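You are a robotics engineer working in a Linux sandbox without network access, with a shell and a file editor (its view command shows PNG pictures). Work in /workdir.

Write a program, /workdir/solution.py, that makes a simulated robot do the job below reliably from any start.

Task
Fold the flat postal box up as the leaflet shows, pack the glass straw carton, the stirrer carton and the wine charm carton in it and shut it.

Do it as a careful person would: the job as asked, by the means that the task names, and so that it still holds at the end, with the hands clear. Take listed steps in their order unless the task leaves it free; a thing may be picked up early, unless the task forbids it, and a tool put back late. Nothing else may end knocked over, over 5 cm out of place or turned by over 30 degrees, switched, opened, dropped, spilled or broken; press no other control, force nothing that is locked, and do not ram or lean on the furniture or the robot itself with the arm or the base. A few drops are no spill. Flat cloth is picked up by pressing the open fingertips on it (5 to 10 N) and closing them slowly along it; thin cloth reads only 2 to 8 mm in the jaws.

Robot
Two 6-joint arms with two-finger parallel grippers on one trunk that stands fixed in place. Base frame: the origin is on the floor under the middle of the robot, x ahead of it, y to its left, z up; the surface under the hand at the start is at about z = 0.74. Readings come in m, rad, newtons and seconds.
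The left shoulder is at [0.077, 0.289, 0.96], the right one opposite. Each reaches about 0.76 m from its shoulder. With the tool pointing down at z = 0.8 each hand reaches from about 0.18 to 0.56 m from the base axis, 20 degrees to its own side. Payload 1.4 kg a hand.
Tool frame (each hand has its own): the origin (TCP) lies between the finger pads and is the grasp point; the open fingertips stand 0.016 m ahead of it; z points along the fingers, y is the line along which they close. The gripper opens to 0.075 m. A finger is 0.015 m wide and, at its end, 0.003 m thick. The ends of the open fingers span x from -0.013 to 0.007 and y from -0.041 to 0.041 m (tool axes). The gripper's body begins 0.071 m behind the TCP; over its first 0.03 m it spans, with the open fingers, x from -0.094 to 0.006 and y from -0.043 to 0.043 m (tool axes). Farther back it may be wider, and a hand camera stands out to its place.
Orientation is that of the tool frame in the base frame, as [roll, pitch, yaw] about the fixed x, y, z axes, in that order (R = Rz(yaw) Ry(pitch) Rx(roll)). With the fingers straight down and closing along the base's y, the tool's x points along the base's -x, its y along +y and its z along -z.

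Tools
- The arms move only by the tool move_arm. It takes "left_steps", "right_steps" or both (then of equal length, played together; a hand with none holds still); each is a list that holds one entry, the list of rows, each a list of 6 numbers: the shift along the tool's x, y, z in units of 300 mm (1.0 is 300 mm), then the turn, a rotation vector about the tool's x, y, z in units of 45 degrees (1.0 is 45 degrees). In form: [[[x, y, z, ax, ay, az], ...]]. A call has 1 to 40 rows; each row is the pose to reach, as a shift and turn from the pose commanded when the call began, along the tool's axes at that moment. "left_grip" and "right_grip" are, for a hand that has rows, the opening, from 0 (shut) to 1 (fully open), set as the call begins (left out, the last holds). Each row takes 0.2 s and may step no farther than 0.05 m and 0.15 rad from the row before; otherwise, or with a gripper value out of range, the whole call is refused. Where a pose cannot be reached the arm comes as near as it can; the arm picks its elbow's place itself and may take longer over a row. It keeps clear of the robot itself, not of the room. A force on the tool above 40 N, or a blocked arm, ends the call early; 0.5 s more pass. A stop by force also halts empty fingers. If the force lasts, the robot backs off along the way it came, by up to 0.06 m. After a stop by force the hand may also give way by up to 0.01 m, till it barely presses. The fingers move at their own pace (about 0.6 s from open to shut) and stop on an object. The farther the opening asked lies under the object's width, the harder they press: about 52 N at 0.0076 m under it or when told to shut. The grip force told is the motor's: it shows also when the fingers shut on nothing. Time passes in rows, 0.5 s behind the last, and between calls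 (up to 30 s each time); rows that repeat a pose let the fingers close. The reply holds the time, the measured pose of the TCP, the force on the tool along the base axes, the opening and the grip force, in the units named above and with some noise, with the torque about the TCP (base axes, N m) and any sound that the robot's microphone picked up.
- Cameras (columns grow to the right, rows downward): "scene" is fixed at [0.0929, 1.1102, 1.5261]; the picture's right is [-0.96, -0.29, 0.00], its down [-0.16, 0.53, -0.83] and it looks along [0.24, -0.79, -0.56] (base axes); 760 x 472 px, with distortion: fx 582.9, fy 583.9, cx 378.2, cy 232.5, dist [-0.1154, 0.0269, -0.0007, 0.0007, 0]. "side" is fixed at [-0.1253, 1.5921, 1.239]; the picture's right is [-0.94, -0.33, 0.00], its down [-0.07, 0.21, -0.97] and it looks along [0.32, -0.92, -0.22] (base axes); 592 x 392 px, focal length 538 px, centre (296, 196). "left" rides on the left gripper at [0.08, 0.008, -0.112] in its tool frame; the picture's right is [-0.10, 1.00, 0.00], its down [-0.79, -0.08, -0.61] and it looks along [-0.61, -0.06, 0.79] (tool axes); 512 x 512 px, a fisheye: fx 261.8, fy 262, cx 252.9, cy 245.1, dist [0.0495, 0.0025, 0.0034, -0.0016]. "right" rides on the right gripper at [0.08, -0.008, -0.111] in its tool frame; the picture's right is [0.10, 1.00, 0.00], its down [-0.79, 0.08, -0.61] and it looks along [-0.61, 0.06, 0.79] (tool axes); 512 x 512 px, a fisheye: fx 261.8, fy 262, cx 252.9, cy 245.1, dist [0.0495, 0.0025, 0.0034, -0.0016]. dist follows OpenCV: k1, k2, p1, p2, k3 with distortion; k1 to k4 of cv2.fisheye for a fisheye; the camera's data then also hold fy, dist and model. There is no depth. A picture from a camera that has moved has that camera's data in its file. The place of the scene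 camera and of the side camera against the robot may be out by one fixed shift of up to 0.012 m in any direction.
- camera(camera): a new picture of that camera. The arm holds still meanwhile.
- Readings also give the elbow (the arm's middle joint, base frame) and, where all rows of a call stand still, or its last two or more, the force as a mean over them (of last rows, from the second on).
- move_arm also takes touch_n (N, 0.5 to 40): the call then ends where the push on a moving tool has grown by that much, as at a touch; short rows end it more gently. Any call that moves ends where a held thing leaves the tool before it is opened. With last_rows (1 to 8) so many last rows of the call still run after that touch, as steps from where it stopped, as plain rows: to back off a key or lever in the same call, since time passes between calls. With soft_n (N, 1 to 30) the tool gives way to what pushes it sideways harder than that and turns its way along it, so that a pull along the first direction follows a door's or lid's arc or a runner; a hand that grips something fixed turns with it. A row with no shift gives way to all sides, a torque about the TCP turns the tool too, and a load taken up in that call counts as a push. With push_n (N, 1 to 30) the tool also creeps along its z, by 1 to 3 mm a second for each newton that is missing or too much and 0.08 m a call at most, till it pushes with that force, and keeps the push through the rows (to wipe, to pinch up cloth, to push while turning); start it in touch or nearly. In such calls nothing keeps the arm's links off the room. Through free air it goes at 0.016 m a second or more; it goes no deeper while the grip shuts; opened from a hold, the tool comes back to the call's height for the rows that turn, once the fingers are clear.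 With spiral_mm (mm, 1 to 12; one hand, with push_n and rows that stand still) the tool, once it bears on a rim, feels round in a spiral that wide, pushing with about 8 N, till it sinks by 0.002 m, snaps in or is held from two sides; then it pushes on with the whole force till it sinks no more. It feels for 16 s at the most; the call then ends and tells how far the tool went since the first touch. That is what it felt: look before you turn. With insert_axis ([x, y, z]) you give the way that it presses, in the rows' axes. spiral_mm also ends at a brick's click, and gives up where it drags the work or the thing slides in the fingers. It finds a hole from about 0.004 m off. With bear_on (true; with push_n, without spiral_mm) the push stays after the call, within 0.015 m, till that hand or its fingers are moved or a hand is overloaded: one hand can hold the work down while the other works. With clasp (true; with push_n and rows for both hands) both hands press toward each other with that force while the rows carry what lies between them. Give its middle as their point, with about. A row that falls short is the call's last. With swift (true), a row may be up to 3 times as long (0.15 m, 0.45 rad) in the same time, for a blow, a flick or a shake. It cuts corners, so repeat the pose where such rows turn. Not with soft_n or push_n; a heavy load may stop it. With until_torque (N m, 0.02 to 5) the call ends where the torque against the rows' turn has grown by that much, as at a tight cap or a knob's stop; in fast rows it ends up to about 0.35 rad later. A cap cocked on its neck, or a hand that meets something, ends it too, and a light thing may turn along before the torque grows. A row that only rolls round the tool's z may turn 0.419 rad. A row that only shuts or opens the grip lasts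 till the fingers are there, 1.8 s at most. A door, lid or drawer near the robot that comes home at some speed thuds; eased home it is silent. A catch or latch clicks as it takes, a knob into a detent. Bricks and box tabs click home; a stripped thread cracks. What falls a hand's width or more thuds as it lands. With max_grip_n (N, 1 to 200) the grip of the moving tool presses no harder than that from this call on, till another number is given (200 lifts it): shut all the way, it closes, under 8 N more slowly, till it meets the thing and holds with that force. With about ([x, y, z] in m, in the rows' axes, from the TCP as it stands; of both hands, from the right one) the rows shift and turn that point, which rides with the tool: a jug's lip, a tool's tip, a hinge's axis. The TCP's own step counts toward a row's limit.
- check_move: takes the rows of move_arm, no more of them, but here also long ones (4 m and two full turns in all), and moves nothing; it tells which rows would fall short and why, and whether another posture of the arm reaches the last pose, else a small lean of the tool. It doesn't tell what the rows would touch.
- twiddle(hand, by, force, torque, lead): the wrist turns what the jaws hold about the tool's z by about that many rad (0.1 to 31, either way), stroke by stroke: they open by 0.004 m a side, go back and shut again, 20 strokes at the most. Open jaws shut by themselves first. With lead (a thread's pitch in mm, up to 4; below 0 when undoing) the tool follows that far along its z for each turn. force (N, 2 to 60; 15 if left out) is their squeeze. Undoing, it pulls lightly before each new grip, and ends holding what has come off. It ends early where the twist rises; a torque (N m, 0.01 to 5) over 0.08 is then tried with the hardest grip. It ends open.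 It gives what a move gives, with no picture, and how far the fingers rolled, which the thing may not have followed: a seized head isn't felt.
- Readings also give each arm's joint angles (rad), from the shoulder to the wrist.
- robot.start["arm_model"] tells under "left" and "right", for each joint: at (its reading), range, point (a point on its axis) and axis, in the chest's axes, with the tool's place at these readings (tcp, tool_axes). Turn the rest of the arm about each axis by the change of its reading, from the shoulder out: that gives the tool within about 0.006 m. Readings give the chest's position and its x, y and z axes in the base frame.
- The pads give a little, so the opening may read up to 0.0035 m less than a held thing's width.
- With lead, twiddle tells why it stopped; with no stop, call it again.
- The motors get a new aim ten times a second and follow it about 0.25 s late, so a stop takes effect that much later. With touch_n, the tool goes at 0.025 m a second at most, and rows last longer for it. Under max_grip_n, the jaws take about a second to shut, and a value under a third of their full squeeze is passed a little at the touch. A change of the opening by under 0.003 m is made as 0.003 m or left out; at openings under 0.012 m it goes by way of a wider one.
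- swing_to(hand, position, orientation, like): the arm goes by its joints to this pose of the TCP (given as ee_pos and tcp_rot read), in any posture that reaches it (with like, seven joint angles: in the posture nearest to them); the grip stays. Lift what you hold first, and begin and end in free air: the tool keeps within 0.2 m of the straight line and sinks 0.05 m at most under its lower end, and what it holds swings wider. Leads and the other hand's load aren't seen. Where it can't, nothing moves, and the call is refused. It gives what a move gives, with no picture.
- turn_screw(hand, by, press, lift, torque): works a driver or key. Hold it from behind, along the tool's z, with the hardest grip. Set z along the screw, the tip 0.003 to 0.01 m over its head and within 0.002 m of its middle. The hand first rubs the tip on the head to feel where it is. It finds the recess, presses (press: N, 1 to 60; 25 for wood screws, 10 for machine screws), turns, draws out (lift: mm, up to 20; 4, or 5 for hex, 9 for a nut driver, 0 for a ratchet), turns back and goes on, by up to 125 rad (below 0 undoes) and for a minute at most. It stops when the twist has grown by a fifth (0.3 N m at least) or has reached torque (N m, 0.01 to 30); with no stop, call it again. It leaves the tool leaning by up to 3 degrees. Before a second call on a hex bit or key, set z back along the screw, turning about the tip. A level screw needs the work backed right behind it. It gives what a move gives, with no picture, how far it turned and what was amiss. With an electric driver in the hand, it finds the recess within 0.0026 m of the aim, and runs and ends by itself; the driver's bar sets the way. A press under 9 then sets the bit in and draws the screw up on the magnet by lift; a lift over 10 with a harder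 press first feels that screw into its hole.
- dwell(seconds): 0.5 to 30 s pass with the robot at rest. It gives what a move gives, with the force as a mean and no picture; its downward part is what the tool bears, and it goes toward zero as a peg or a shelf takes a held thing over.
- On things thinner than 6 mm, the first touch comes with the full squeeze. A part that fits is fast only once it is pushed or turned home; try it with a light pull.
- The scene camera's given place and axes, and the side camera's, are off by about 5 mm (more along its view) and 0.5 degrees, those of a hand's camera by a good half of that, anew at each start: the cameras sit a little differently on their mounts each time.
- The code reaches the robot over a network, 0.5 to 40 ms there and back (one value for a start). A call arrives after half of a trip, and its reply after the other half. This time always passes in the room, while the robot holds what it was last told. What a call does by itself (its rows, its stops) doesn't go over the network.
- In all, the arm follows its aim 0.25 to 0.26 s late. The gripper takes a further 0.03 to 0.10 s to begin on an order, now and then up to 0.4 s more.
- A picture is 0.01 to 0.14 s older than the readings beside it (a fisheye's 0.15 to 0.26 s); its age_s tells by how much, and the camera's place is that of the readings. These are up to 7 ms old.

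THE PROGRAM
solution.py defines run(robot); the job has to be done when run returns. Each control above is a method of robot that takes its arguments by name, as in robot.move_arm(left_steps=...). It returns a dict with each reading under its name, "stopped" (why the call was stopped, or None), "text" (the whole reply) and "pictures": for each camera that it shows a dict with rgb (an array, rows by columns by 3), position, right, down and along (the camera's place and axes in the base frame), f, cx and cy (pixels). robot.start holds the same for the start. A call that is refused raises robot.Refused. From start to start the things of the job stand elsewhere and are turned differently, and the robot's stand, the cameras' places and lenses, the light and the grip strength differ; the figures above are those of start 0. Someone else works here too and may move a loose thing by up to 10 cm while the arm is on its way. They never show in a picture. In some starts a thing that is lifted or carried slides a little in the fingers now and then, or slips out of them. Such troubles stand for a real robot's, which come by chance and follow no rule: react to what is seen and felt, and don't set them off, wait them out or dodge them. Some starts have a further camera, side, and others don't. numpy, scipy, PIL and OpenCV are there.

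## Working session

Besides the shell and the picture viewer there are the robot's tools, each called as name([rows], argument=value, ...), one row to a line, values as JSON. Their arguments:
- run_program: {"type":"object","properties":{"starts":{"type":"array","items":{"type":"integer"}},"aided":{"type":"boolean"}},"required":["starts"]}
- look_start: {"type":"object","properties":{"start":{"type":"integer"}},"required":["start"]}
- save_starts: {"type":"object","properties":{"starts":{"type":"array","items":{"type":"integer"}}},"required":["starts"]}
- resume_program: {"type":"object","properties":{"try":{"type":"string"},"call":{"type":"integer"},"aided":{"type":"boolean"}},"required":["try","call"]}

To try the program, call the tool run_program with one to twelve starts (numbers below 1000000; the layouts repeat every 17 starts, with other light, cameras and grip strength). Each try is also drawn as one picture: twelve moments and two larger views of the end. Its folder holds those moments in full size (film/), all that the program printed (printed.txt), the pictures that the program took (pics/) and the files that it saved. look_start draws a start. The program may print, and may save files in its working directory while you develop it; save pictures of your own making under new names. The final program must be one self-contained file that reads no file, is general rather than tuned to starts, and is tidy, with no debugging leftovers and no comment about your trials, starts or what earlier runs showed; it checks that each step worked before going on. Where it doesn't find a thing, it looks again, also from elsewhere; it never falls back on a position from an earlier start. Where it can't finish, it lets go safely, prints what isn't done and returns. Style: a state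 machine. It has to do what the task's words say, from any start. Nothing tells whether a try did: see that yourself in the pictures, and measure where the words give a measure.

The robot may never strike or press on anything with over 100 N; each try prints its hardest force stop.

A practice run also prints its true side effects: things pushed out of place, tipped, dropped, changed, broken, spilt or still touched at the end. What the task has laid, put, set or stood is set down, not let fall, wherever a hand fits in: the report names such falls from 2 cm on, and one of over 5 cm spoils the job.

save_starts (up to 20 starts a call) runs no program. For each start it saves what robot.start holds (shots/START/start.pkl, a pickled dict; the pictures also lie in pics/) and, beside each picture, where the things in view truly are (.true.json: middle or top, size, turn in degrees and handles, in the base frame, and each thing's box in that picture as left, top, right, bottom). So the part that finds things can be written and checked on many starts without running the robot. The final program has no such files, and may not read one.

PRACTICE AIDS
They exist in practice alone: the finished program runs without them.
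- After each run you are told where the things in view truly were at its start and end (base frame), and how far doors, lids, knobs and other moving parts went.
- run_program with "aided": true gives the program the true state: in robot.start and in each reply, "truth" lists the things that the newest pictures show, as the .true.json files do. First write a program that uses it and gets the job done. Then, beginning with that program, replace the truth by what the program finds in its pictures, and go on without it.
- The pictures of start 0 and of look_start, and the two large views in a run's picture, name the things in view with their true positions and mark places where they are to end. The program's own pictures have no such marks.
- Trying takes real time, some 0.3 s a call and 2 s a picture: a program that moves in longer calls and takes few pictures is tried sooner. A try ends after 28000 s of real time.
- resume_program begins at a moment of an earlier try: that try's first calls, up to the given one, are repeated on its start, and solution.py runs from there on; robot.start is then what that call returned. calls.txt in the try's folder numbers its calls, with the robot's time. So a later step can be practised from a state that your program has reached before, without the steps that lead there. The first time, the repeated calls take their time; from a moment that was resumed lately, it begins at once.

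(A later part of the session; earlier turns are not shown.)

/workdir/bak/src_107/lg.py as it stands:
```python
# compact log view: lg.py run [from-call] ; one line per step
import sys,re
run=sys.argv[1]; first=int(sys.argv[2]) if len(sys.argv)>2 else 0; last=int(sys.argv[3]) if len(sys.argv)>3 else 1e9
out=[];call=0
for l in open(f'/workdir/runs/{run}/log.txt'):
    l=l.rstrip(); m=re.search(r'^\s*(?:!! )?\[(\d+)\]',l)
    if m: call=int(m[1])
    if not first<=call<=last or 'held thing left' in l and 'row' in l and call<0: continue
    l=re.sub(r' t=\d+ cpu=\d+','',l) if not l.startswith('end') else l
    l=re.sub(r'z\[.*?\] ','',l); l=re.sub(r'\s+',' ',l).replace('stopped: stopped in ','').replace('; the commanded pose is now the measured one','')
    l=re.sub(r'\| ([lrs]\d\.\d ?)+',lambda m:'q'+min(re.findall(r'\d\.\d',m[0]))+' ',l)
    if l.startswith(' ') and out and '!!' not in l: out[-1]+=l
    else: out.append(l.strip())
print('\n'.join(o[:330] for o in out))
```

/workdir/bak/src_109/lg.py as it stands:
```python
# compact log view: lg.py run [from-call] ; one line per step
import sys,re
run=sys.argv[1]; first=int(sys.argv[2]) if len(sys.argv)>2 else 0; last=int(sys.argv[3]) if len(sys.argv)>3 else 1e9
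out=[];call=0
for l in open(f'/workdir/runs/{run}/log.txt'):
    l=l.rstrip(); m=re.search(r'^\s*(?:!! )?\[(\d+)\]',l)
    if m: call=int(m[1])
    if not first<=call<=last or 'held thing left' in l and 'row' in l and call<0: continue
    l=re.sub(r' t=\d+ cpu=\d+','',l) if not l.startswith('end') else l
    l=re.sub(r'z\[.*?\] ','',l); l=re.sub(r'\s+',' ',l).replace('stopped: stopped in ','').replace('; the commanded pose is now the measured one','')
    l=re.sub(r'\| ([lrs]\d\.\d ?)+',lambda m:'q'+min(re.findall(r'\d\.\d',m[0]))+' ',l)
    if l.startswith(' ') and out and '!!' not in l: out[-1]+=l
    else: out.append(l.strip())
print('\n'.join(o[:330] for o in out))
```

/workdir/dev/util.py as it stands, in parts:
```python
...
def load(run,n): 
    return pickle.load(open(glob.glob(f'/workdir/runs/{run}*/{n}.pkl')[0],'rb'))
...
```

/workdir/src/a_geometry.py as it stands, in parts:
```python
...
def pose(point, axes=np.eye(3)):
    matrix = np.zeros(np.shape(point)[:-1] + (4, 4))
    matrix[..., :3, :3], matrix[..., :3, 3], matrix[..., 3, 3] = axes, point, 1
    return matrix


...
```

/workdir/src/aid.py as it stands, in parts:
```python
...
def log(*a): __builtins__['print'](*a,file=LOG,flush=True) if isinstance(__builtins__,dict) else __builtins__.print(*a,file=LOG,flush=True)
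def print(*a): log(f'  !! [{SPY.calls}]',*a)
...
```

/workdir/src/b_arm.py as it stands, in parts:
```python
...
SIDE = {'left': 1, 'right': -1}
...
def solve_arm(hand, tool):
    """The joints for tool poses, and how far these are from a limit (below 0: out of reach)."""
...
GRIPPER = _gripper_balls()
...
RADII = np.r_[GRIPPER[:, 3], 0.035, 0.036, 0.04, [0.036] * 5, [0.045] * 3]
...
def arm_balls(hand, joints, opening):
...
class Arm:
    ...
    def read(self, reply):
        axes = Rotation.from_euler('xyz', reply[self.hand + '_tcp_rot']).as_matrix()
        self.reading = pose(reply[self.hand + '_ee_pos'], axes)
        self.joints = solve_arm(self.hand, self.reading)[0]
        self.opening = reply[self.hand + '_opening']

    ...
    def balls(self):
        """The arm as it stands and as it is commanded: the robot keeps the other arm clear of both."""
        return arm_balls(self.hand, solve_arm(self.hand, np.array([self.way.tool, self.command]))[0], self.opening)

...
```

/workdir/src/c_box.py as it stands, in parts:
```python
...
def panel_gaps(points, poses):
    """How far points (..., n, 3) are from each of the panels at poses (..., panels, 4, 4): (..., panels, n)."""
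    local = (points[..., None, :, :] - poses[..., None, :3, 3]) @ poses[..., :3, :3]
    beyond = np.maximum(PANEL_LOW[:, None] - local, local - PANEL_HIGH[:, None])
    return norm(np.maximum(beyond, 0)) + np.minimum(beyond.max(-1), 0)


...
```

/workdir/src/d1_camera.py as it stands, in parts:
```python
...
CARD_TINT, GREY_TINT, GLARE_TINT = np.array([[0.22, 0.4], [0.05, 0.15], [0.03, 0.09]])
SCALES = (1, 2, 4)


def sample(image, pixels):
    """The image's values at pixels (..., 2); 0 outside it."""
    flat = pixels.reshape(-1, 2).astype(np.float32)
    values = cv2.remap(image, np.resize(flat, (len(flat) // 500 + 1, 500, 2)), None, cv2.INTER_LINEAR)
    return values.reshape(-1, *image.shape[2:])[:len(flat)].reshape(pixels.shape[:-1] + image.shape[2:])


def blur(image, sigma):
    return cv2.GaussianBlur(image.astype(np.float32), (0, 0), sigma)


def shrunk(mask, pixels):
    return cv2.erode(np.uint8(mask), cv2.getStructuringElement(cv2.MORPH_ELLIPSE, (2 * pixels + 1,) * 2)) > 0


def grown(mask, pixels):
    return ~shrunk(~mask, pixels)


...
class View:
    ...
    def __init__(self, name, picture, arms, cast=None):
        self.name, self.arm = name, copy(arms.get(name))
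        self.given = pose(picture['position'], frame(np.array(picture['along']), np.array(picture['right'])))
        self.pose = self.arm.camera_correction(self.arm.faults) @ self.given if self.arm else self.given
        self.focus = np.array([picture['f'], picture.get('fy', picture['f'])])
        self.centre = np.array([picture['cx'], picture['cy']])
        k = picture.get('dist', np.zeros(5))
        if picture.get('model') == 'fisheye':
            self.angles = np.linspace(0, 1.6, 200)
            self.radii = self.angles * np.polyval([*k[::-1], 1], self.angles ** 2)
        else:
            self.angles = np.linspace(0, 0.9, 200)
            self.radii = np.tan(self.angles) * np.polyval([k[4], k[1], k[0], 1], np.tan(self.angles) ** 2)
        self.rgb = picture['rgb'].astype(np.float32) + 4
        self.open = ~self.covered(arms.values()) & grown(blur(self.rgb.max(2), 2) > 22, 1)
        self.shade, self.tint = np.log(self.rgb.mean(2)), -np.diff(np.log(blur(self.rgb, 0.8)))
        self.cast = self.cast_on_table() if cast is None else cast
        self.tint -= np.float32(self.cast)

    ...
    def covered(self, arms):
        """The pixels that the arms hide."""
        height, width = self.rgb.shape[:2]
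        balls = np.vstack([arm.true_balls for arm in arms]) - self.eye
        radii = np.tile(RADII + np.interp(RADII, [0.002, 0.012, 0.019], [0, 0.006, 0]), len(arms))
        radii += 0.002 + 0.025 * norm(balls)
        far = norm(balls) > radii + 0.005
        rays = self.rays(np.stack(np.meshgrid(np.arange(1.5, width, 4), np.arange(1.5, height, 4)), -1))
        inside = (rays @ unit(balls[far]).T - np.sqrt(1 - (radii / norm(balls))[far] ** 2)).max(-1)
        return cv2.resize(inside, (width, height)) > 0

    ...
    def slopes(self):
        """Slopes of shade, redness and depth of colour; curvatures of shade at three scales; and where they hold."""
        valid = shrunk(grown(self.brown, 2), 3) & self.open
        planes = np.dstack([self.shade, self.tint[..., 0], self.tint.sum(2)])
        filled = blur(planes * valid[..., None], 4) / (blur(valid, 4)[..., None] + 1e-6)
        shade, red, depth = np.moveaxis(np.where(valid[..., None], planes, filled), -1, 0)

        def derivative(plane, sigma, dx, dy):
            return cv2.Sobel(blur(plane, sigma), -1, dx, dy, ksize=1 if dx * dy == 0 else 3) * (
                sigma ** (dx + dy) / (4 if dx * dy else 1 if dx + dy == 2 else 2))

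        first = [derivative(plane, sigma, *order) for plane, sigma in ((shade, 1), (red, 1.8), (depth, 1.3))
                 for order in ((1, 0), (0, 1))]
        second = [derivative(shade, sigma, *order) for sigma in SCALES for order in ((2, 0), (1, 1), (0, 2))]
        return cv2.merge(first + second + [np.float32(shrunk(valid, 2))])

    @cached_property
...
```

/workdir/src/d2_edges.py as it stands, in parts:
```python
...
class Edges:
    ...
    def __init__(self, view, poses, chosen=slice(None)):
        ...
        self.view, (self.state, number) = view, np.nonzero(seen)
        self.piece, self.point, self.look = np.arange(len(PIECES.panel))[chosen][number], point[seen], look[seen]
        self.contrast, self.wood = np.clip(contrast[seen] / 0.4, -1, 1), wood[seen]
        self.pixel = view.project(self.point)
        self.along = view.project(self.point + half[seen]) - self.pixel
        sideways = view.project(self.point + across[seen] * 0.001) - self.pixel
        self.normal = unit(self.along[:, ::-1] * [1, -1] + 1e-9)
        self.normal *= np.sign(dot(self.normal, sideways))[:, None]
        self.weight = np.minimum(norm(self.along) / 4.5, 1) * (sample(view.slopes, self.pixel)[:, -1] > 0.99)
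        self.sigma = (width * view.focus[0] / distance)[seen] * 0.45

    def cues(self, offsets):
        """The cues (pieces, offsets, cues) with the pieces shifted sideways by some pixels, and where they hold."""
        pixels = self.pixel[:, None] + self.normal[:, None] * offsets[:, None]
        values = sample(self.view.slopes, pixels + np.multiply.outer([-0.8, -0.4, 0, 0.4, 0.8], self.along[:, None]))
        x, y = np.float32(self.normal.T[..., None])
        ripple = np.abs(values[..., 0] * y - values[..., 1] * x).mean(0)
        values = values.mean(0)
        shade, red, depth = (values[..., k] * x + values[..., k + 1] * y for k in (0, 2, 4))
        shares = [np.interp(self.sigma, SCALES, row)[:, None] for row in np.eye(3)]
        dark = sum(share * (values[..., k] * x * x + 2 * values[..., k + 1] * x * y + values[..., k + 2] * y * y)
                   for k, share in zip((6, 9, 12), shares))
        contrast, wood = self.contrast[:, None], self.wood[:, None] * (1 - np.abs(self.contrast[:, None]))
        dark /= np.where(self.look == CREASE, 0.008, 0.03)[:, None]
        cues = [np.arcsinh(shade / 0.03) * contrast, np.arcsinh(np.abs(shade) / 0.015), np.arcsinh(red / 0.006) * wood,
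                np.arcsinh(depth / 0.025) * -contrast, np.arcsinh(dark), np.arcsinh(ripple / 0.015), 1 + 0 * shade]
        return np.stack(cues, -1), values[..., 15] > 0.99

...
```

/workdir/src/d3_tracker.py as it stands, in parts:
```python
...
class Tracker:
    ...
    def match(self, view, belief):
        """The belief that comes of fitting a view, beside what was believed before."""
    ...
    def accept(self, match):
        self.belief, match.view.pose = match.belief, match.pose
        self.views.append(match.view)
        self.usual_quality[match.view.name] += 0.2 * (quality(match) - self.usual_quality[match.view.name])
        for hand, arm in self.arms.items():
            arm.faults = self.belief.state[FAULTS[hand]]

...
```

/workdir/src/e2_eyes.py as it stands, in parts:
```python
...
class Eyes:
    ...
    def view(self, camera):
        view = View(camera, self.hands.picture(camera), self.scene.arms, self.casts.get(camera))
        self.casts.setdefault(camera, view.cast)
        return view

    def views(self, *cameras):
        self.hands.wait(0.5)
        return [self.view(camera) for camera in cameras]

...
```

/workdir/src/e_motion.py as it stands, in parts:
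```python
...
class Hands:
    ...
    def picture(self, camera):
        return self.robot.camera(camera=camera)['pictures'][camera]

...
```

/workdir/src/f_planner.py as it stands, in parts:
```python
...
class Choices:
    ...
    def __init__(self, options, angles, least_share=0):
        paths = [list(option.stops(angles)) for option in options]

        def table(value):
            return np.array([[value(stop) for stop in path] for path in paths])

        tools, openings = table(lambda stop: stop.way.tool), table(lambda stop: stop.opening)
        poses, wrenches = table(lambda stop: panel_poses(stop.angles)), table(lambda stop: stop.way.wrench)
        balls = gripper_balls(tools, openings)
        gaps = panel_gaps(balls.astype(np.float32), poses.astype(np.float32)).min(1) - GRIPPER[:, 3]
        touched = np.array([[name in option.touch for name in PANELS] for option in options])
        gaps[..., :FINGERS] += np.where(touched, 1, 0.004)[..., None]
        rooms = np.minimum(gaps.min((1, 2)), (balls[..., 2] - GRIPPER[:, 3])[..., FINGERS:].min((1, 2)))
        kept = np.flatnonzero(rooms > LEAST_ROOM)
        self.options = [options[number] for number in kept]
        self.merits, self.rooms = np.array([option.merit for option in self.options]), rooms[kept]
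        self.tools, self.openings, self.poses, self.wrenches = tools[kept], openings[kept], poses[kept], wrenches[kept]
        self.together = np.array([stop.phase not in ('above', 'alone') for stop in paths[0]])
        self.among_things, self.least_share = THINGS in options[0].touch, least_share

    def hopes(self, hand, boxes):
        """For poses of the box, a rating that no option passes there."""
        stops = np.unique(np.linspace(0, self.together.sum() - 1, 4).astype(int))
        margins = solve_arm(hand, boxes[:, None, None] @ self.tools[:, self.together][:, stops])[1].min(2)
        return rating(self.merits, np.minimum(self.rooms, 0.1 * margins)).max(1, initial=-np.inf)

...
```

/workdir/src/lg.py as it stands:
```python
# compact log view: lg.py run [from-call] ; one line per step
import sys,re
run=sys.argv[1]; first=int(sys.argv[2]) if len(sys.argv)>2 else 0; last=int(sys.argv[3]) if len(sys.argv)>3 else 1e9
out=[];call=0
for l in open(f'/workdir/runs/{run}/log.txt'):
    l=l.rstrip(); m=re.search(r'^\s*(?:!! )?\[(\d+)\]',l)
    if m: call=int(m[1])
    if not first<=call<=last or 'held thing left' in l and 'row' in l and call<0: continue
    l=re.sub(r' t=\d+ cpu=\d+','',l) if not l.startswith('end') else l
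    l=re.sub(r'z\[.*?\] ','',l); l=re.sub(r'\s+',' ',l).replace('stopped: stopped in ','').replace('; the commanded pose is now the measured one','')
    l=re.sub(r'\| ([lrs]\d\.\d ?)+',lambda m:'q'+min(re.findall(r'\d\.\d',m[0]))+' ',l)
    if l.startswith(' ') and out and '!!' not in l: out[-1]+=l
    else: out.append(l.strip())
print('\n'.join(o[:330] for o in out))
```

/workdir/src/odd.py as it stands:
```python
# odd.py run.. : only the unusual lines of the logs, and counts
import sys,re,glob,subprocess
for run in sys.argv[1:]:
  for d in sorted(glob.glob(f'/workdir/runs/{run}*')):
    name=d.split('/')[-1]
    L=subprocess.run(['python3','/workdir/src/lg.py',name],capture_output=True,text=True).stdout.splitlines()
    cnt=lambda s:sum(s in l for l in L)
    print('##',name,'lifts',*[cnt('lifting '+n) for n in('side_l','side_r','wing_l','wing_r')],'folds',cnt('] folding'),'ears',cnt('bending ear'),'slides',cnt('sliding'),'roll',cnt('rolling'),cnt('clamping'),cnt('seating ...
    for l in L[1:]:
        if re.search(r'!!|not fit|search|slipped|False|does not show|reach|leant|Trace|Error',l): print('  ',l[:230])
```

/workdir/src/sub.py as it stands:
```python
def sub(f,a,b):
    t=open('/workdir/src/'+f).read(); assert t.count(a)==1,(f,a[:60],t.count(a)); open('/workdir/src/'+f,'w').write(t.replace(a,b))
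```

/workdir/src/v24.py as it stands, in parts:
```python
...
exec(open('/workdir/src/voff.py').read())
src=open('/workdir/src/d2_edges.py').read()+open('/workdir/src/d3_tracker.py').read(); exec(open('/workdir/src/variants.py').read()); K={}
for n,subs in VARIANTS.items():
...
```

View /workdir/v/a.png

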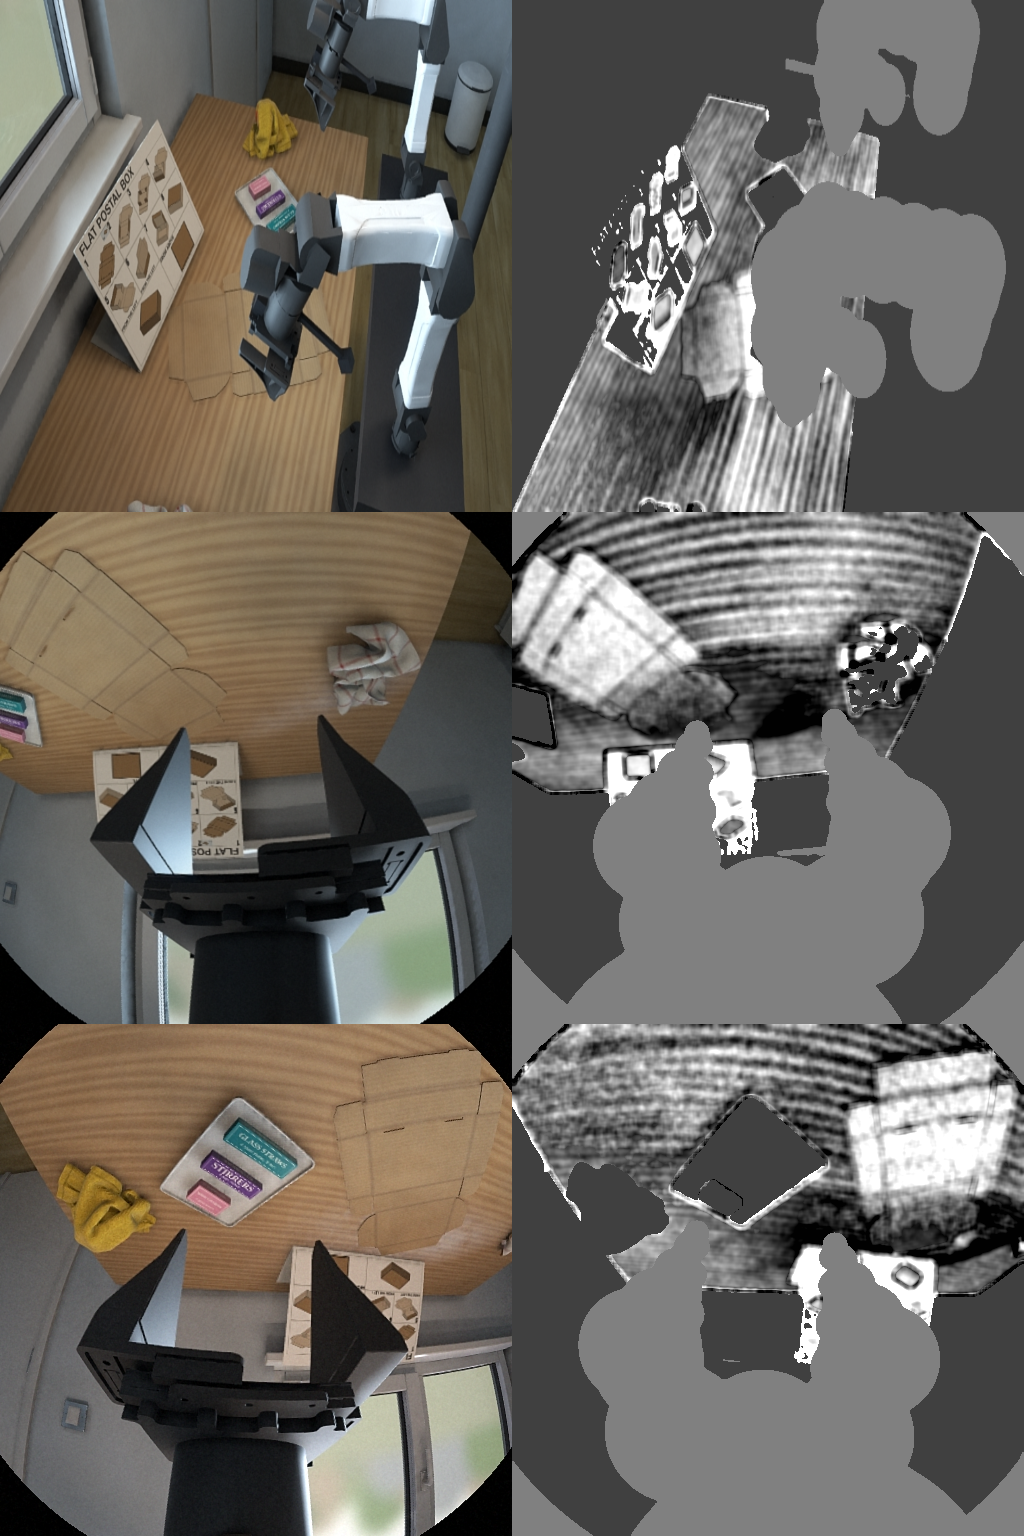

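```bash
cd /workdir/src; grep -n "\.rgb\|slopes" d1_camera.py d2_edges.py d_room.py d4_scene.py e2_eyes.py h_job.py aid.py | cut -c1-140; python3 - <<'E'
from sub import sub
sub('d1_camera.py',"""        self.rgb = picture['rgb'].astype(np.float32) + 4
        self.open = ~self.covered(arms.values()) & grown(blur(self.rgb.max(2), 2) > 22, 1)
        self.shade, self.tint = np.log(self.rgb.mean(2)), -np.diff(np.log(blur(self.rgb, 0.8)))
""","""        rgb = picture['rgb'].astype(np.float32) + 4
        self.shade, self.tint = np.log(rgb.mean(2)), -np.diff(np.log(blur(rgb, 0.8)))
        self.open = ~self.covered(arms.values()) & grown(blur(rgb.max(2), 2) > 22, 1)
""")
sub('d1_camera.py',"height, width = self.rgb.shape[:2]","height, width = self.shade.shape")
sub('d1_camera.py',"""        return cv2.merge(first + second + [np.float32(shrunk(valid, 2))])
""","""        return cv2.merge([np.int16(np.rint(plane * FINENESS)) for plane in first + second + [shrunk(valid, 2)]])

    def slopes_at(self, pixels):
        return sample(self.slopes, pixels) / np.float32(FINENESS)
""")
sub('d1_camera.py',"SCALES = (1, 2, 4)\n","SCALES, FINENESS = (1, 2, 4), 8000\n")
sub('d2_edges.py',"sample(view.slopes, self.pixel)[:, -1]","view.slopes_at(self.pixel)[:, -1]")
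sub('d2_edges.py',"sample(self.view.slopes, pixels + ","self.view.slopes_at(pixels + ")
sub('d3_tracker.py',"        self.views.append(match.view)\n","        self.views = self.views[-6:] + [match.view]\n")
sub('f_planner.py',"""        gaps = panel_gaps(balls.astype(np.float32), poses.astype(np.float32)).min(1) - GRIPPER[:, 3]
""","""        gaps = np.array([panel_gaps(*pair).min(0) for pair in zip(np.float32(balls), np.float32(poses))])
        gaps -= GRIPPER[:, 3]
""")
sub('f_planner.py',"""        margins = solve_arm(hand, boxes[:, None, None] @ self.tools[:, self.together][:, stops])[1].min(2)
""","""        tools = self.tools[:, self.together][:, stops]
        margins = np.array([solve_arm(hand, box @ tools)[1].min(1) for box in boxes])
""")
E
sed -i 's/v.rgb-4/np.exp(v.shade)[...,None].repeat(3,2)-4/' voff.py v26.py; python3 t22.py 110_start24; python3 t23.py | tail -4
```

```text
d1_camera.py:60:        self.rgb = picture['rgb'].astype(np.float32) + 4
d1_camera.py:61:        self.open = ~self.covered(arms.values()) & grown(blur(self.rgb.max(2), 2) > 22, 1)
d1_camera.py:62:        self.shade, self.tint = np.log(self.rgb.mean(2)), -np.diff(np.log(blur(self.rgb, 0.8)))
d1_camera.py:74:        view.pose, view.slopes = camera_pose, self.slopes
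d1_camera.py:103:        height, width = self.rgb.shape[:2]
d1_camera.py:132:    def slopes(self):
d2_edges.py:119:        self.weight = np.minimum(norm(self.along) / 4.5, 1) * (sample(view.slopes, self.pixel)[:, -1] > 0.99)
d2_edges.py:125:        values = sample(self.view.slopes, pixels + np.multiply.outer([-0.8, -0.4, 0, 0.4, 0.8], self.along[:, None]))
d2_edges.py:150:        slopes = dot(self.view.project(self.point + np.eye(3)[:, None] * 1e-4) - self.pixel, self.normal).T / 1e-4
d2_edges.py:151:        return np.hstack([slopes, cross(self.point, slopes)])
d_room.py:33:        edge = siegelslopes(x[bare.argmax(0)[rows], 0] - CELL, y[0, rows])[:2]
d4_scene.py:72:            slopes, weights = (misses[1:] - misses[0]) / 0.04, seen / (1 + (misses[0] / window) ** 2) ** 2
d4_scene.py:73:            step -= np.linalg.solve((slopes * weights) @ slopes.T + np.eye(6), (slopes * weights) @ misses[0] + step)
loaded 164 MB peak 134 now cpu 1
events 201 MB peak 146 now cpu 1
search True [ 0.474  0.084 26.541] 235 MB peak 235 now cpu 20
furnish None [ 0.474  0.084 26.541] 256 MB peak 256 now cpu 20
calibrate True [ 0.469  0.085 25.834] 358 MB peak 358 now cpu 37
find True [ 0.469  0.085 25.834] 372 MB peak 373 now cpu 37
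find True [ 0.469  0.085 25.834] 379 MB peak 379 now cpu 38
find True [ 0.469  0.085 25.834] 379 MB peak 379 now cpu 38
furnish None [ 0.469  0.085 25.834] 379 MB peak 379 now cpu 39
placing 318 MB peak 205 now cpu 18
placing 318 MB peak 205 now cpu 18
shutting 318 MB peak 205 now cpu 19
lift-side_l:1.8 fold-side_l:1.7 slide[0.41 0.15 6.  ] lift-side_r:2.0 fold-side_r:2.0 slide[ 0.44  0.15 82.  ] bend-ear_lf:1.4 slide[ 0.46  0.25 58.  ] bend-ear_rf:0.8 bend-ear_rf:1.4 bend-ear_lb:1.8 slide[  0.44   0.17 106.  ] bend-ear_rb:1.4 bend-front:1.9 roll-wall:1.5 seat-wall:2.0 slide[  0.57   0.21 172.  ] lift-wing_l:1.8 fold-wing_l:1.9 lift-wing_r:2.0 fold-wing_r:1.4 slide[ 0.44  0.15 82.  ] rais-wall:0.8 bend-flap:1.3 pack1.2 slide[ 0.44  0.07 82.  ] pack1.5 pack1.4 shut-lid:1.5 OK cpu 18
```

```bash
cd /workdir; python3 src/lg.py 110_start19 700 900 | cut -c1-400; python3 src/odd.py 110 | cut -c1-220 | grep -v "does not show\|False\|not where it was\|not to be seen" | head -70; cat src/tr.py
```

```text
[700] folding wing_r plan 1.8 l at [ 0.54 0.13 159.21] -> ^156 | wing_r 92/92 q0.8 err -10 -1 -0.5
[739] raising the back wall
[739] sliding the box -> ^91 | side_l 90/90 q0.6 err -10 -0 0.0 [776] row 2 (left hand): the held thing left the tool slipped 777 plan 0.8 l at [ 0.39 0.15 82.3 ] -> ^53 ^2 | back 11/12 lid -1/-3 q0.5 err -11 -2 0.2
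[788] raising the back wall [812] the left forearm leant: slipped 812 [813] the left forearm leant: [819] view 112 left does not fit [822] search True r1.5 l0.8 s0.7 r1.6 l0.4 err -10 4 3.1 plan 0.8 l at [ 0.39 0.14 77.09] -> ^81 ^6 | back 26/26 lid -1/-1 q0.9 err -10 4 3.0
[825] bending flap plan 1.0 l at [ 0.39 0.13 75.03] -> ^135 | flap 84/79 q0.9 err -8 1 0.3
[849] packing the glass straw carton [853] glass s False grip slid [0. 0. 0.] [0. 0. 0.]
[867] packing the stirrer carton [871] stirrer False [871] stirrer does not show
!! [871] In state pack: the stirrer carton is not where it was.
[874] packing the stirrer carton [888] stirrer True err [-7. -0. 0.] 0 tilt 0 grip slid [-5.1 0. 0. ] [0. 0. 0.]
## 110_start19 lifts 3 3 2 2 folds 4 ears 5 slides 5 roll 1 0 1 back 2 flap 1 shut 1 | end [968] t=1688 cpu=73  ['back=88', 'wing_r=90', 'wing_l=99', 'lid=94', 'flap=85']
   [739] sliding the box -> ^91 | side_l 90/90 q0.6 err -10 -0 0.0 [776] row 2 (left hand): the held thing left the tool slipped 777 plan 0.8 l at [ 0.39 0.15 82.3 ] -> ^53 ^2 | back 11/12 lid -1/-3 q0.5 err -11 -2 0.2
   [788] raising the back wall [812] the left forearm leant: slipped 812 [813] the left forearm leant: [819] view 112 left does not fit [822] search True r1.5 l0.8 s0.7 r1.6 l0.4 err -10 4 3.1 plan 0.8 l at [ 0.39 0.14 7
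## 110_start24 lifts 3 11 5 3 folds 4 ears 5 slides 6 roll 1 0 1 back 1 flap 1 shut 1 | end [1202] t=2152 cpu=86 ['back=88', 'wing_l=100', 'lid=94', 'flap=85', 'wing_r=100']
   [40] lifting side_r [59] view 14 left does not fit [62] search True l0.8 s0.8 r0.8 l0.6 err 4 -2 -0.1 plan 2.0 l at [ 0.47 0.08 -154.25] -> ^0 | side_l 0/10 side_r 1/0 q0.7 err 4 -2 -0.1
   !! [315] In state fold_sides: stopped in row 3 (left hand): the arm was blocked (hand on something outside).
   [703] lifting wing_l [707] left hand out of reach: row 10 (row 10: the arm would meet the robot's body; short by 0.003 m and 0.017 rad) [708] left hand out of reach: row 1 (row 1: the arm would meet the robot's body; 
   !! [1090] In state pack: no hand reaches the wine charm carton.
   [1155] shutting the lid [1164] view 178 left does not fit [1167] search True r1.3 r1.4 r1.4 l1.0 l1.1 l1.2 l1.1 l1.2 r1.4 r1.6 r1.7 r1.7 err 4 -5 -0.4 plan 1.5 r at [ 0.38 0.15 82.57] plan 1.1 r at [ 0.38 0.15 82.49] 
## 110_start27 lifts 3 4 2 0 folds 2 ears 5 slides 4 roll 1 0 1 back 0 flap 0 shut 0 | end [788] t=1458 cpu=251 ['wing_l=21']
   !! [788] Not done: the lid's wings are not folded; the back wall is not raised; the lid's flap is not folded; the cartons are not all packed; the lid is not shut.
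## 110_start30 lifts 0 0 0 0 folds 0 ears 0 slides 0 roll 0 0 0 back 0 flap 0 shut 0 | [8] search True s0.8 l0. []
## 110_start31 lifts 3 8 3 3 folds 4 ears 5 slides 9 roll 1 0 1 back 1 flap 1 shut 1 | end [1173] t=2043 cpu=82 ['back=88', 'wing_l=100', 'lid=94', 'flap=86', 'wing_r=94']
   [951] sliding the box -> ^91 | side_r 90/91 q1.1 err -11 -1 0.1 [974] view 137 left does not fit [977] search True r0.8 r0.8 s0.4 l0.4 err -10 -2 -0.5 plan 1.4 l at [ 0.41 0.15 93.75] -> ^135 | flap 86/80 q1.2 err -9 
   [1011] sliding the box plan 1.4 r at [ 0.41 0.15 92.79] -> ^90 | side_l 89/90 q1.0 err -9 -1 -0.0 [1031] stirrer True err [-9. -2. 0.] -1 tilt 0 grip slid [0. 0. 0.] [0. 0. 0.] [1041] right hand out of reac: row 1 (ro
## 110_start32 lifts 4 4 5 5 folds 4 ears 5 slides 6 roll 1 0 1 back 1 flap 1 shut 1 | end [1189] t=2052 cpu=82 ['back=88', 'wing_r=98', 'wing_l=99', 'lid=93', 'flap=87']
   !! [185] In state fold_sides: stopped in row 1 (left hand): the force on the tool passed its limit at 40 N (the readings are from after the stop).
   [589] lifting wing_l [593] left hand out of reach: row 12 (row 12: the arm would meet the robot's body; short by 0.007 m and 0.035 rad) [594] left hand out of reach: row 1 (row 1: the arm would meet the robot's body; 
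   [610] lifting wing_l [614] left hand out of reach: row 13 (row 13: the arm would meet the robot's body; short by 0.009 m and 0.035 rad) plan 2.0 l at [ 0.42 0.2 104.38] -> ^31 | wing_l 12/13 q0.7 err 0 3 0.3
   [636] lifting wing_l [640] left hand out of reach: row 13 (row 13: the arm would meet the robot's body; short by 0.006 m and 0.017 rad) plan 2.0 l at [ 0.42 0.19 103.82] -> ^35 | wing_l 14/15 q0.9 err 1 3 1.1
   [1141] shutting the lid [1150] view 183 left does not fit [1153] search True r1.5 l1.0 r1.4 l1.0 r1.4 l1.0 r1.3 r1.2 r1.6 l1.0 r1.4 l1.0 r1.5 l1.0 r1.3 r1.6 r1.5 r1.5 s0.3 err -0 4 -0.4 plan 1.5 r at [ 0.39 0.15 82.09
## 110_start33 lifts 2 2 2 2 folds 4 ears 5 slides 6 roll 1 0 1 back 1 flap 1 shut 1 | end [873] t=1544 cpu=58  ['back=88', 'wing_l=101', 'lid=92', 'wing_r=99', 'flap=88']
## 110_start34 lifts 3 4 3 2 folds 4 ears 6 slides 7 roll 1 0 1 back 1 flap 1 shut 1 | end [996] t=1785 cpu=78  ['back=88', 'wing_l=99', 'wing_r=95', 'lid=93', 'flap=87']
   [586] seating the front wall [592] heard: click, click [600] view 85 left does not fit [603] search True l1.3 l1.0 r0.5 s0.5 l0.4 err -4 3 0.9 plan 2.0 l at [ 0.42 0.19 83.68] -> ^90 | front 90/90 | err -4 3 0.9
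   [842] sliding the box -> ^90 | side_l 90/90 q0.8 err -4 4 0.6 [865] view 122 left does not fit [868] search True r1.3 r1.2 l0.5 s0.3 err -4 3 0.5 plan 1.1 l at [ 0.41 0.17 82.34] -> ^135 | flap 84/80 q0.7 err -3 3 0.5
# tr.py run from to [angles,..] : per-call trace in the true box frame
import sys,pickle,numpy as np
exec(open('/workdir/src/a_geometry.py').read()); exec(open('/workdir/src/b_arm.py').read())
np.set_printoptions(precision=1,suppress=True,linewidth=200)
R=pickle.load(open(f'/workdir/runs/{sys.argv[1]}/rec.pkl','rb')); a,b=int(sys.argv[2]),int(sys.argv[3])
names=(sys.argv[4] if len(sys.argv)>4 else 'front,top,inner').split(','); hands=sys.argv[5:] or ['left','right']
place=None; last={}
for k,n in zip(R,R[1:]):
    if k['place'] is not None: place=k['place']
    if not a<=k['call']<=b: continue
    B=inverse(k['box']); s=f"{k['call']} {k['name'][:2]} "+' '.join(f"{k['angles'].get(x,np.nan):.0f}" for x in names)
    d=apply(B,on_table(place)[:3,3])*1e3; s+=f" box({d[0]:.1f},{d[1]:.1f},{wrap(place[2]-place_of(k['box'])[2]):.1f})"
    for h in hands:
        w=k['ways'][h]; p=apply(B,w['point'])*1e3
        if h in last and np.allclose(last[h],np.r_[w['point'],w['force'],k['r'][h+'_opening']],atol=2e-4): continue
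        last[h]=np.r_[w['point'],w['force'],k['r'][h+'_opening']]
        rd=pose(k['r'][h+'_ee_pos'],Rotation.from_euler('xyz',k['r'][h+'_tcp_rot']).as_matrix())
        e=B[:3,:3]@(n['points'][h]-w['point'])*1e3 if np.allclose(n['ways'][h]['at'],w['at']) else np.full(3,np.nan)
        s+=f" | {h[0]} {p} e{e} F{B[:3,:3]@w['force']} o{k['r'][h+'_opening']*1e3:.1f}"
    print(s.replace('  ',' ').replace('  ',' '),k['r'].get('heard',''))
```

```bash
cd /workdir; python3 src/tr.py 110_start19 759 818 back,lid,wing_l,wing_r | cut -c1-200; python3 - <<'E'
import pickle
R=pickle.load(open('/workdir/runs/110_start19/rec.pkl','rb'))
for k in R:
    if k['call'] in(812,813): print({a:b for a,b in k['r'].items() if 'leant' in a or 'elbow' in a or 'ee_pos' in a})
E
```

```text
759 mo 0 nan 99 nan box(1.5,-9.3,-0.2) | l [238.8 47.8 290. ] e[ 0.7 -0.6 1.9] F[0. 0. 0.] o75.0 | r [-30. 50. 1.] e[ 0.4 -0.4 4.3] F[ 0. 0. -12.] o0.0 
760 mo 0 nan 99 nan box(1.5,-9.3,-0.2) | l [238.8 47.8 290. ] e[nan nan nan] F[0. 0. 0.] o30.7 
761 mo 0 -0 nan 92 box(1.3,-9.3,-0.3) | l [215. -94.4 73.3] e[-1.1 -0.7 1.3] F[0. 0. 0.] o30.7 
762 dw 0 -0 nan 92 box(1.3,-9.3,-0.3) 
764 mo 0 -0 nan 92 box(1.1,-9.4,-0.4) | l [196. -96.1 32.5] e[-1.1 -0.1 0.8] F[0. 0. 0.] o30.7 
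765 mo 0 -0 nan 92 box(1.1,-9.4,-0.4) | l [196. -96.1 32.5] e[-3.8 0.3 -2. ] F[0. 0. 0.] o2.7 
766 mo 0 -0 nan 92 box(1.1,-9.4,-0.4) | l [196. -96.1 32.5] e[ 0.3 1. -3. ] F[ 1.5 -0. 0. ] o2.7 
767 mo 5 2 nan 92 box(1.1,-9.4,-0.4) | l [188.6 -95.6 45.6] e[ 1.6 0.2 -2.9] F[1.2 0. 1.3] o2.7 
768 mo 11 2 nan 92 box(1.1,-9.4,-0.4) | l [183.8 -95.7 56.6] e[ 1.6 -0.1 -2.4] F[0.9 0. 3. ] o2.7 
769 mo 16 1 nan 91 box(1.2,-9.2,-0.2) | l [178. -96. 67.4] e[ 1.9 0.3 -3.6] F[0.5 0. 4.2] o2.7 
770 mo 20 0 nan 91 box(1.1,-9.4,-0.4) | l [170.8 -95.9 76. ] e[ 3.3 0.5 -1.9] F[-0.2 0. 5. ] o2.7 
771 mo 24 0 nan 92 box(1.2,-9.7,-0.4) | l [164.5 -95.6 85.9] e[ 2.5 -1.2 -1. ] F[-1. -0. 5.6] o2.7 
772 mo 31 -1 nan 92 box(-0.3,-10.8,-1.2) | l [155.4 -96.7 94.7] e[ 0.5 -2.9 1.3] F[-1.8 -0. 5.8] o2.7 
773 mo 38 -2 nan 92 box(-2.2,-11.8,-1.9) | l [143.6 -98.8 104.4] e[-3. -3.9 5.1] F[-2.4 -0. 5.5] o2.7 
774 mo 46 -2 nan 90 box(-4.4,-13.5,-3.4) | l [ 126.9 -101.3 115.5] e[-3. -4.4 1.7] F[-2.7 -0. 4.5] o2.7 
775 mo 53 -2 nan 88 box(-8.1,-15.8,-5.6) | l [ 109.1 -103.7 120.6] e[-4. -5.8 2.3] F[-2.9 0. 3.7] o2.7 
776 mo 12 nan nan 90 box(-8.3,-16.2,-5.6) | l [ 90.1 -106.8 124.5] e[-11.1 -8.5 9.2] F[-2.8 -0. 2.9] o0.0 
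777 mo 12 nan nan 90 box(-8.3,-16.2,-5.6) 
778 mo 12 -3 nan 90 box(-8.4,-16.1,-5.7) | l [123.1 -96.1 115.8] e[ 1.4 2.1 -1.8] F[0. 0. 0.] o0.0 
779 mo 12 -3 nan 90 box(-8.4,-16.1,-5.7) | l [123.1 -96.1 115.8] e[ 4.5 2.6 -2.9] F[0. 0. 0.] o24.1 
780 mo 12 nan nan 90 box(-8.3,-16.2,-5.6) | l [113.4 -95.1 156.6] e[-0.5 1.2 -3.2] F[0. 0. 0.] o24.1 
781 mo 12 -3 nan 90 box(-8.1,-16.0,-5.6) | r [-30.1 49.9 61. ] e[-2.3 1. -5.8] F[0. 0. 0.] o0.0 
782 mo 12 -3 99 90 box(-8.1,-16.0,-5.6) | l [149.7 -11. 139.9] e[ 0.7 2.5 -1.3] F[0. 0. 0.] o75.0 
783 sw 12 -3 99 90 box(-8.1,-16.0,-5.6) 
784 dw 12 -3 99 90 box(-8.1,-16.0,-5.6) 
786 mo 12 nan 99 nan box(3.8,-10.9,-0.5) | l [221.6 74. 171.1] e[-1.2 1. -0. ] F[0. 0. 0.] o75.0 
787 dw 12 nan 99 nan box(3.8,-10.9,-0.5) 
789 mo 12 nan 99 nan box(4.0,-10.1,-0.2) | l [243.7 76.5 290. ] e[ 0.2 -0.8 -0.4] F[0. 0. 0.] o75.0 
790 mo 12 nan 99 nan box(4.0,-10.1,-0.2) | r [-30. 50. 61.] e[-2.5 3.7 -7.6] F[0. 0. 0.] o0.0 
791 sw 12 nan 99 nan box(4.0,-10.1,-0.2) 
792 dw 12 nan 99 nan box(4.0,-10.1,-0.2) 
794 mo 12 nan 99 nan box(2.7,-9.6,-0.2) | r [-30. 50. 1.] e[ 0.7 -0.8 4.7] F[ 0. 0. -12.] o0.0 
795 mo 12 nan 99 nan box(2.7,-9.6,-0.2) | l [242.4 76.8 290. ] e[nan nan nan] F[0. 0. 0.] o30.2 
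796 mo 12 -3 nan 90 box(2.6,-9.5,-0.2) | l [199. -94.9 98.1] e[-0.5 -0.1 0.3] F[0. 0. 0.] o30.2 
797 dw 12 -3 nan 90 box(2.6,-9.5,-0.2) 
799 mo 12 -3 nan 90 box(2.6,-9.2,-0.2) | l [187.5 -96.9 55.6] e[-0.5 1.4 0.2] F[0. 0. 0.] o30.2 
800 mo 12 -3 nan 91 box(2.6,-9.2,-0.2) | l [187.5 -96.9 55.6] e[-2. 0.8 -3.1] F[0. 0. 0.] o2.9 
801 mo 12 -3 nan 91 box(2.6,-9.2,-0.2) | l [187.5 -96.9 55.6] e[ 2. 1.9 -3.5] F[ 1.5 -0. 0.3] o2.9 
802 mo 18 -2 nan 90 box(2.9,-9.2,-0.2) | l [178. -95.8 67.3] e[ 2.7 -0. -2.3] F[ 0.9 -0. 1.7] o2.9 
803 mo 26 -5 nan 90 box(2.9,-9.2,-0.2) | l [171.6 -96.2 77.2] e[ 2. -0.3 -0.5] F[ 0.3 -0. 3.3] o2.9 
804 mo 33 -5 nan 91 box(2.9,-9.2,-0.2) | l [163.1 -96.5 87.7] e[ 0.4 1.5 -0.6] F[-0.3 -0. 4. ] o2.9 
805 mo 40 -5 nan 90 box(2.3,-9.5,-0.5) | l [152.3 -95.4 97.4] e[ 0.1 -1.5 -0.2] F[-0.9 0. 4.1] o2.9 
806 mo 47 -4 nan 91 box(2.0,-9.6,-0.6) | l [139.6 -96.8 105.1] e[-0.4 -0.3 0.5] F[-1.4 0. 4. ] o2.9 
807 mo 54 -4 nan 91 box(1.4,-10.2,-1.0) | l [125.8 -97. 112.2] e[-2.2 -0.3 0.9] F[-1.9 0. 3.7] o2.9 
808 mo 60 -3 nan 90 box(0.4,-11.1,-1.5) | l [109.5 -97.2 118.2] e[-0.8 -2.4 -1.3] F[-2. 0. 3.2] o2.9 
809 mo 65 -2 nan 90 box(-1.8,-12.3,-2.5) | l [ 94. -99. 120.2] e[-0.9 -4. -0.1] F[-2.3 0. 2.9] o2.9 
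810 mo 71 -2 nan 89 box(-3.4,-13.4,-3.5) | l [ 78.1 -101.8 121.2] e[-1.6 -3.4 0.2] F[-2.5 -0. 2.5] o2.9 
811 mo 77 -1 nan 88 box(-4.1,-13.9,-4.0) | l [ 61.6 -103.6 120.7] e[ 0. -2.6 1.2] F[-2.6 0. 2. ] o2.9 
812 mo 81 -3 nan 83 box(-9.2,-16.6,-6.9) | l [ 46.8 -104.3 119.3] e[-4.9 -4.6 10.3] F[-2.8 0. 1.7] o2.9 
813 mo 49 6 nan 90 box(-1.9,-11.8,-2.5) | l [123.1 -96.9 115.8] e[-7.1 -6.5 -4.8] F[0. 0. 0.] o2.9 
814 mo 26 -1 nan 90 box(-1.9,-11.6,-2.3) | l [123.1 -96.9 115.8] e[-0.9 -4.4 -5. ] F[0. 0. 0.] o23.8 
815 mo 26 -1 nan 90 box(-1.9,-11.6,-2.3) | l [113.4 -96.7 156.6] e[-4. -0.5 -4.6] F[0. 0. 0.] o23.8 
816 mo 26 -1 nan 90 box(-1.9,-11.6,-2.3) | r [-30.1 50.3 61. ] e[-1.6 -1.5 -2.9] F[0. 0. 0.] o0.0 
817 mo nan -1 99 90 box(-1.7,-11.5,-2.1) | l [150.7 -10.2 139.9] e[ 0.9 1.7 -2.5] F[0. 0. 0.] o74.7 
818 dw nan -1 99 90 box(-1.7,-11.5,-2.1) 
{'left_ee_pos': [0.5139, 0.1436, 0.8739], 'left_elbow': [0.2721, 0.1561, 1.078], 'right_ee_pos': [0.3434, 0.1112, 0.7634], 'right_elbow': [0.1931, -0.0978, 1.1029], 'the left forearm leant on something, up to 20 N': ''}
{'left_ee_pos': [0.5295, 0.2199, 0.857], 'left_elbow': [0.26, 0.2289, 1.1408], 'right_ee_pos': [0.3419, 0.1137, 0.7618], 'right_elbow': [0.1931, -0.0978, 1.1029], 'the left forearm leant on something, up to 16 N': ''}
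```

```bash
cd /workdir; ls runs/110_start19; grep -l "leant" runs/*/log.txt; cat > src/t24.py <<'E'
exec(open('/workdir/src/ld.py').read())
for run in sorted(glob.glob('/workdir/runs/1*')):
    try: R=pickle.load(open(run+'/rec.pkl','rb'))
    except: continue
    out=[]
    for k in R:
        r=k['r']; B={h:arm_balls(h,solve_arm(h,pose(r[h+'_ee_pos'],Rotation.from_euler('xyz',r[h+'_tcp_rot']).as_matrix()))[0],r[h+'_opening']) for h in SIDE}
        G=cdist(B['left'],B['right'])-RADII-RADII[:,None]; i,j=np.unravel_index(G.argmin(),G.shape)
        le=[a for a in r if 'leant' in a]
        if le or G.min()<0.018: out.append(f"{k['call']}:{G.min()*1e3:.0f}({i-len(GRIPPER)},{j-len(GRIPPER)}){le or ''}")
    print(run[-10:],*out)
E
python3 src/t24.py | cut -c1-600
```

```text
calls.txt
events.pkl
film
film.png
log.txt
pics
printed.txt
rec.pkl
snaps.pkl
solution.py
runs/110_start19/log.txt
100_start0
01_start11
101_start5 355:15(-1,-1) 356:15(-1,-1)
101_start8 805:10(-1,-1) 806:8(-1,-1) 807:8(-1,-1)
101_start9 431:18(-1,-1)
102_start8
103_start8
104_start8
105_start8
106_start8
07_start12 361:5(-1,-1) 362:5(-1,-1)
107_start3
107_start4
107_start6
08_start11
108_start5
109_start1 521:18(-14,-1) 648:16(-13,-6) 649:14(-13,-6) 656:11(-12,-30) 657:15(-12,-22) 658:0(-13,-6) 659:12(-12,-9) 661:9(-12,-36)
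09_start20 551:17(-8,-9) 572:17(-8,-12)
09_start22 546:9(-13,-6) 547:8(-13,-6) 548:15(-13,0) 549:14(-13,0) 550:15(-13,0) 551:17(-13,-6) 552:16(-13,-6) 553:17(-13,-6) 554:5(-13,-6) 555:17(-12,-16) 556:2(-12,-9) 557:11(-12,-12) 559:16(-12,-30)
09_start29 360:4(-1,-1) 361:5(-1,-1)
10_start19 522:14(-13,-6) 523:15(-13,-6) 524:18(-13,0) 525:17(-13,0) 526:13(-13,-6) 527:13(-13,-6) 528:13(-13,-6) 529:11(-12,-16) 530:8(-12,-6) 531:9(-12,-9) 532:9(-12,0) 534:1(-12,-16) 812:14(5,2)['the left forearm leant on something, up to 20 N'] 813:56(-14,-14)['the left forearm leant on something, up to 16 N']
10_start24
10_start27
10_start31 1157:18(-39,-36)
10_start32
10_start33 296:14(-1,-1) 297:14(-1,-1) 857:15(-39,-36)
10_start34 569:13(-12,-22) 571:4(-13,-6) 572:2(-13,-6) 831:13(-14,-1) 832:13(-14,-1)
```

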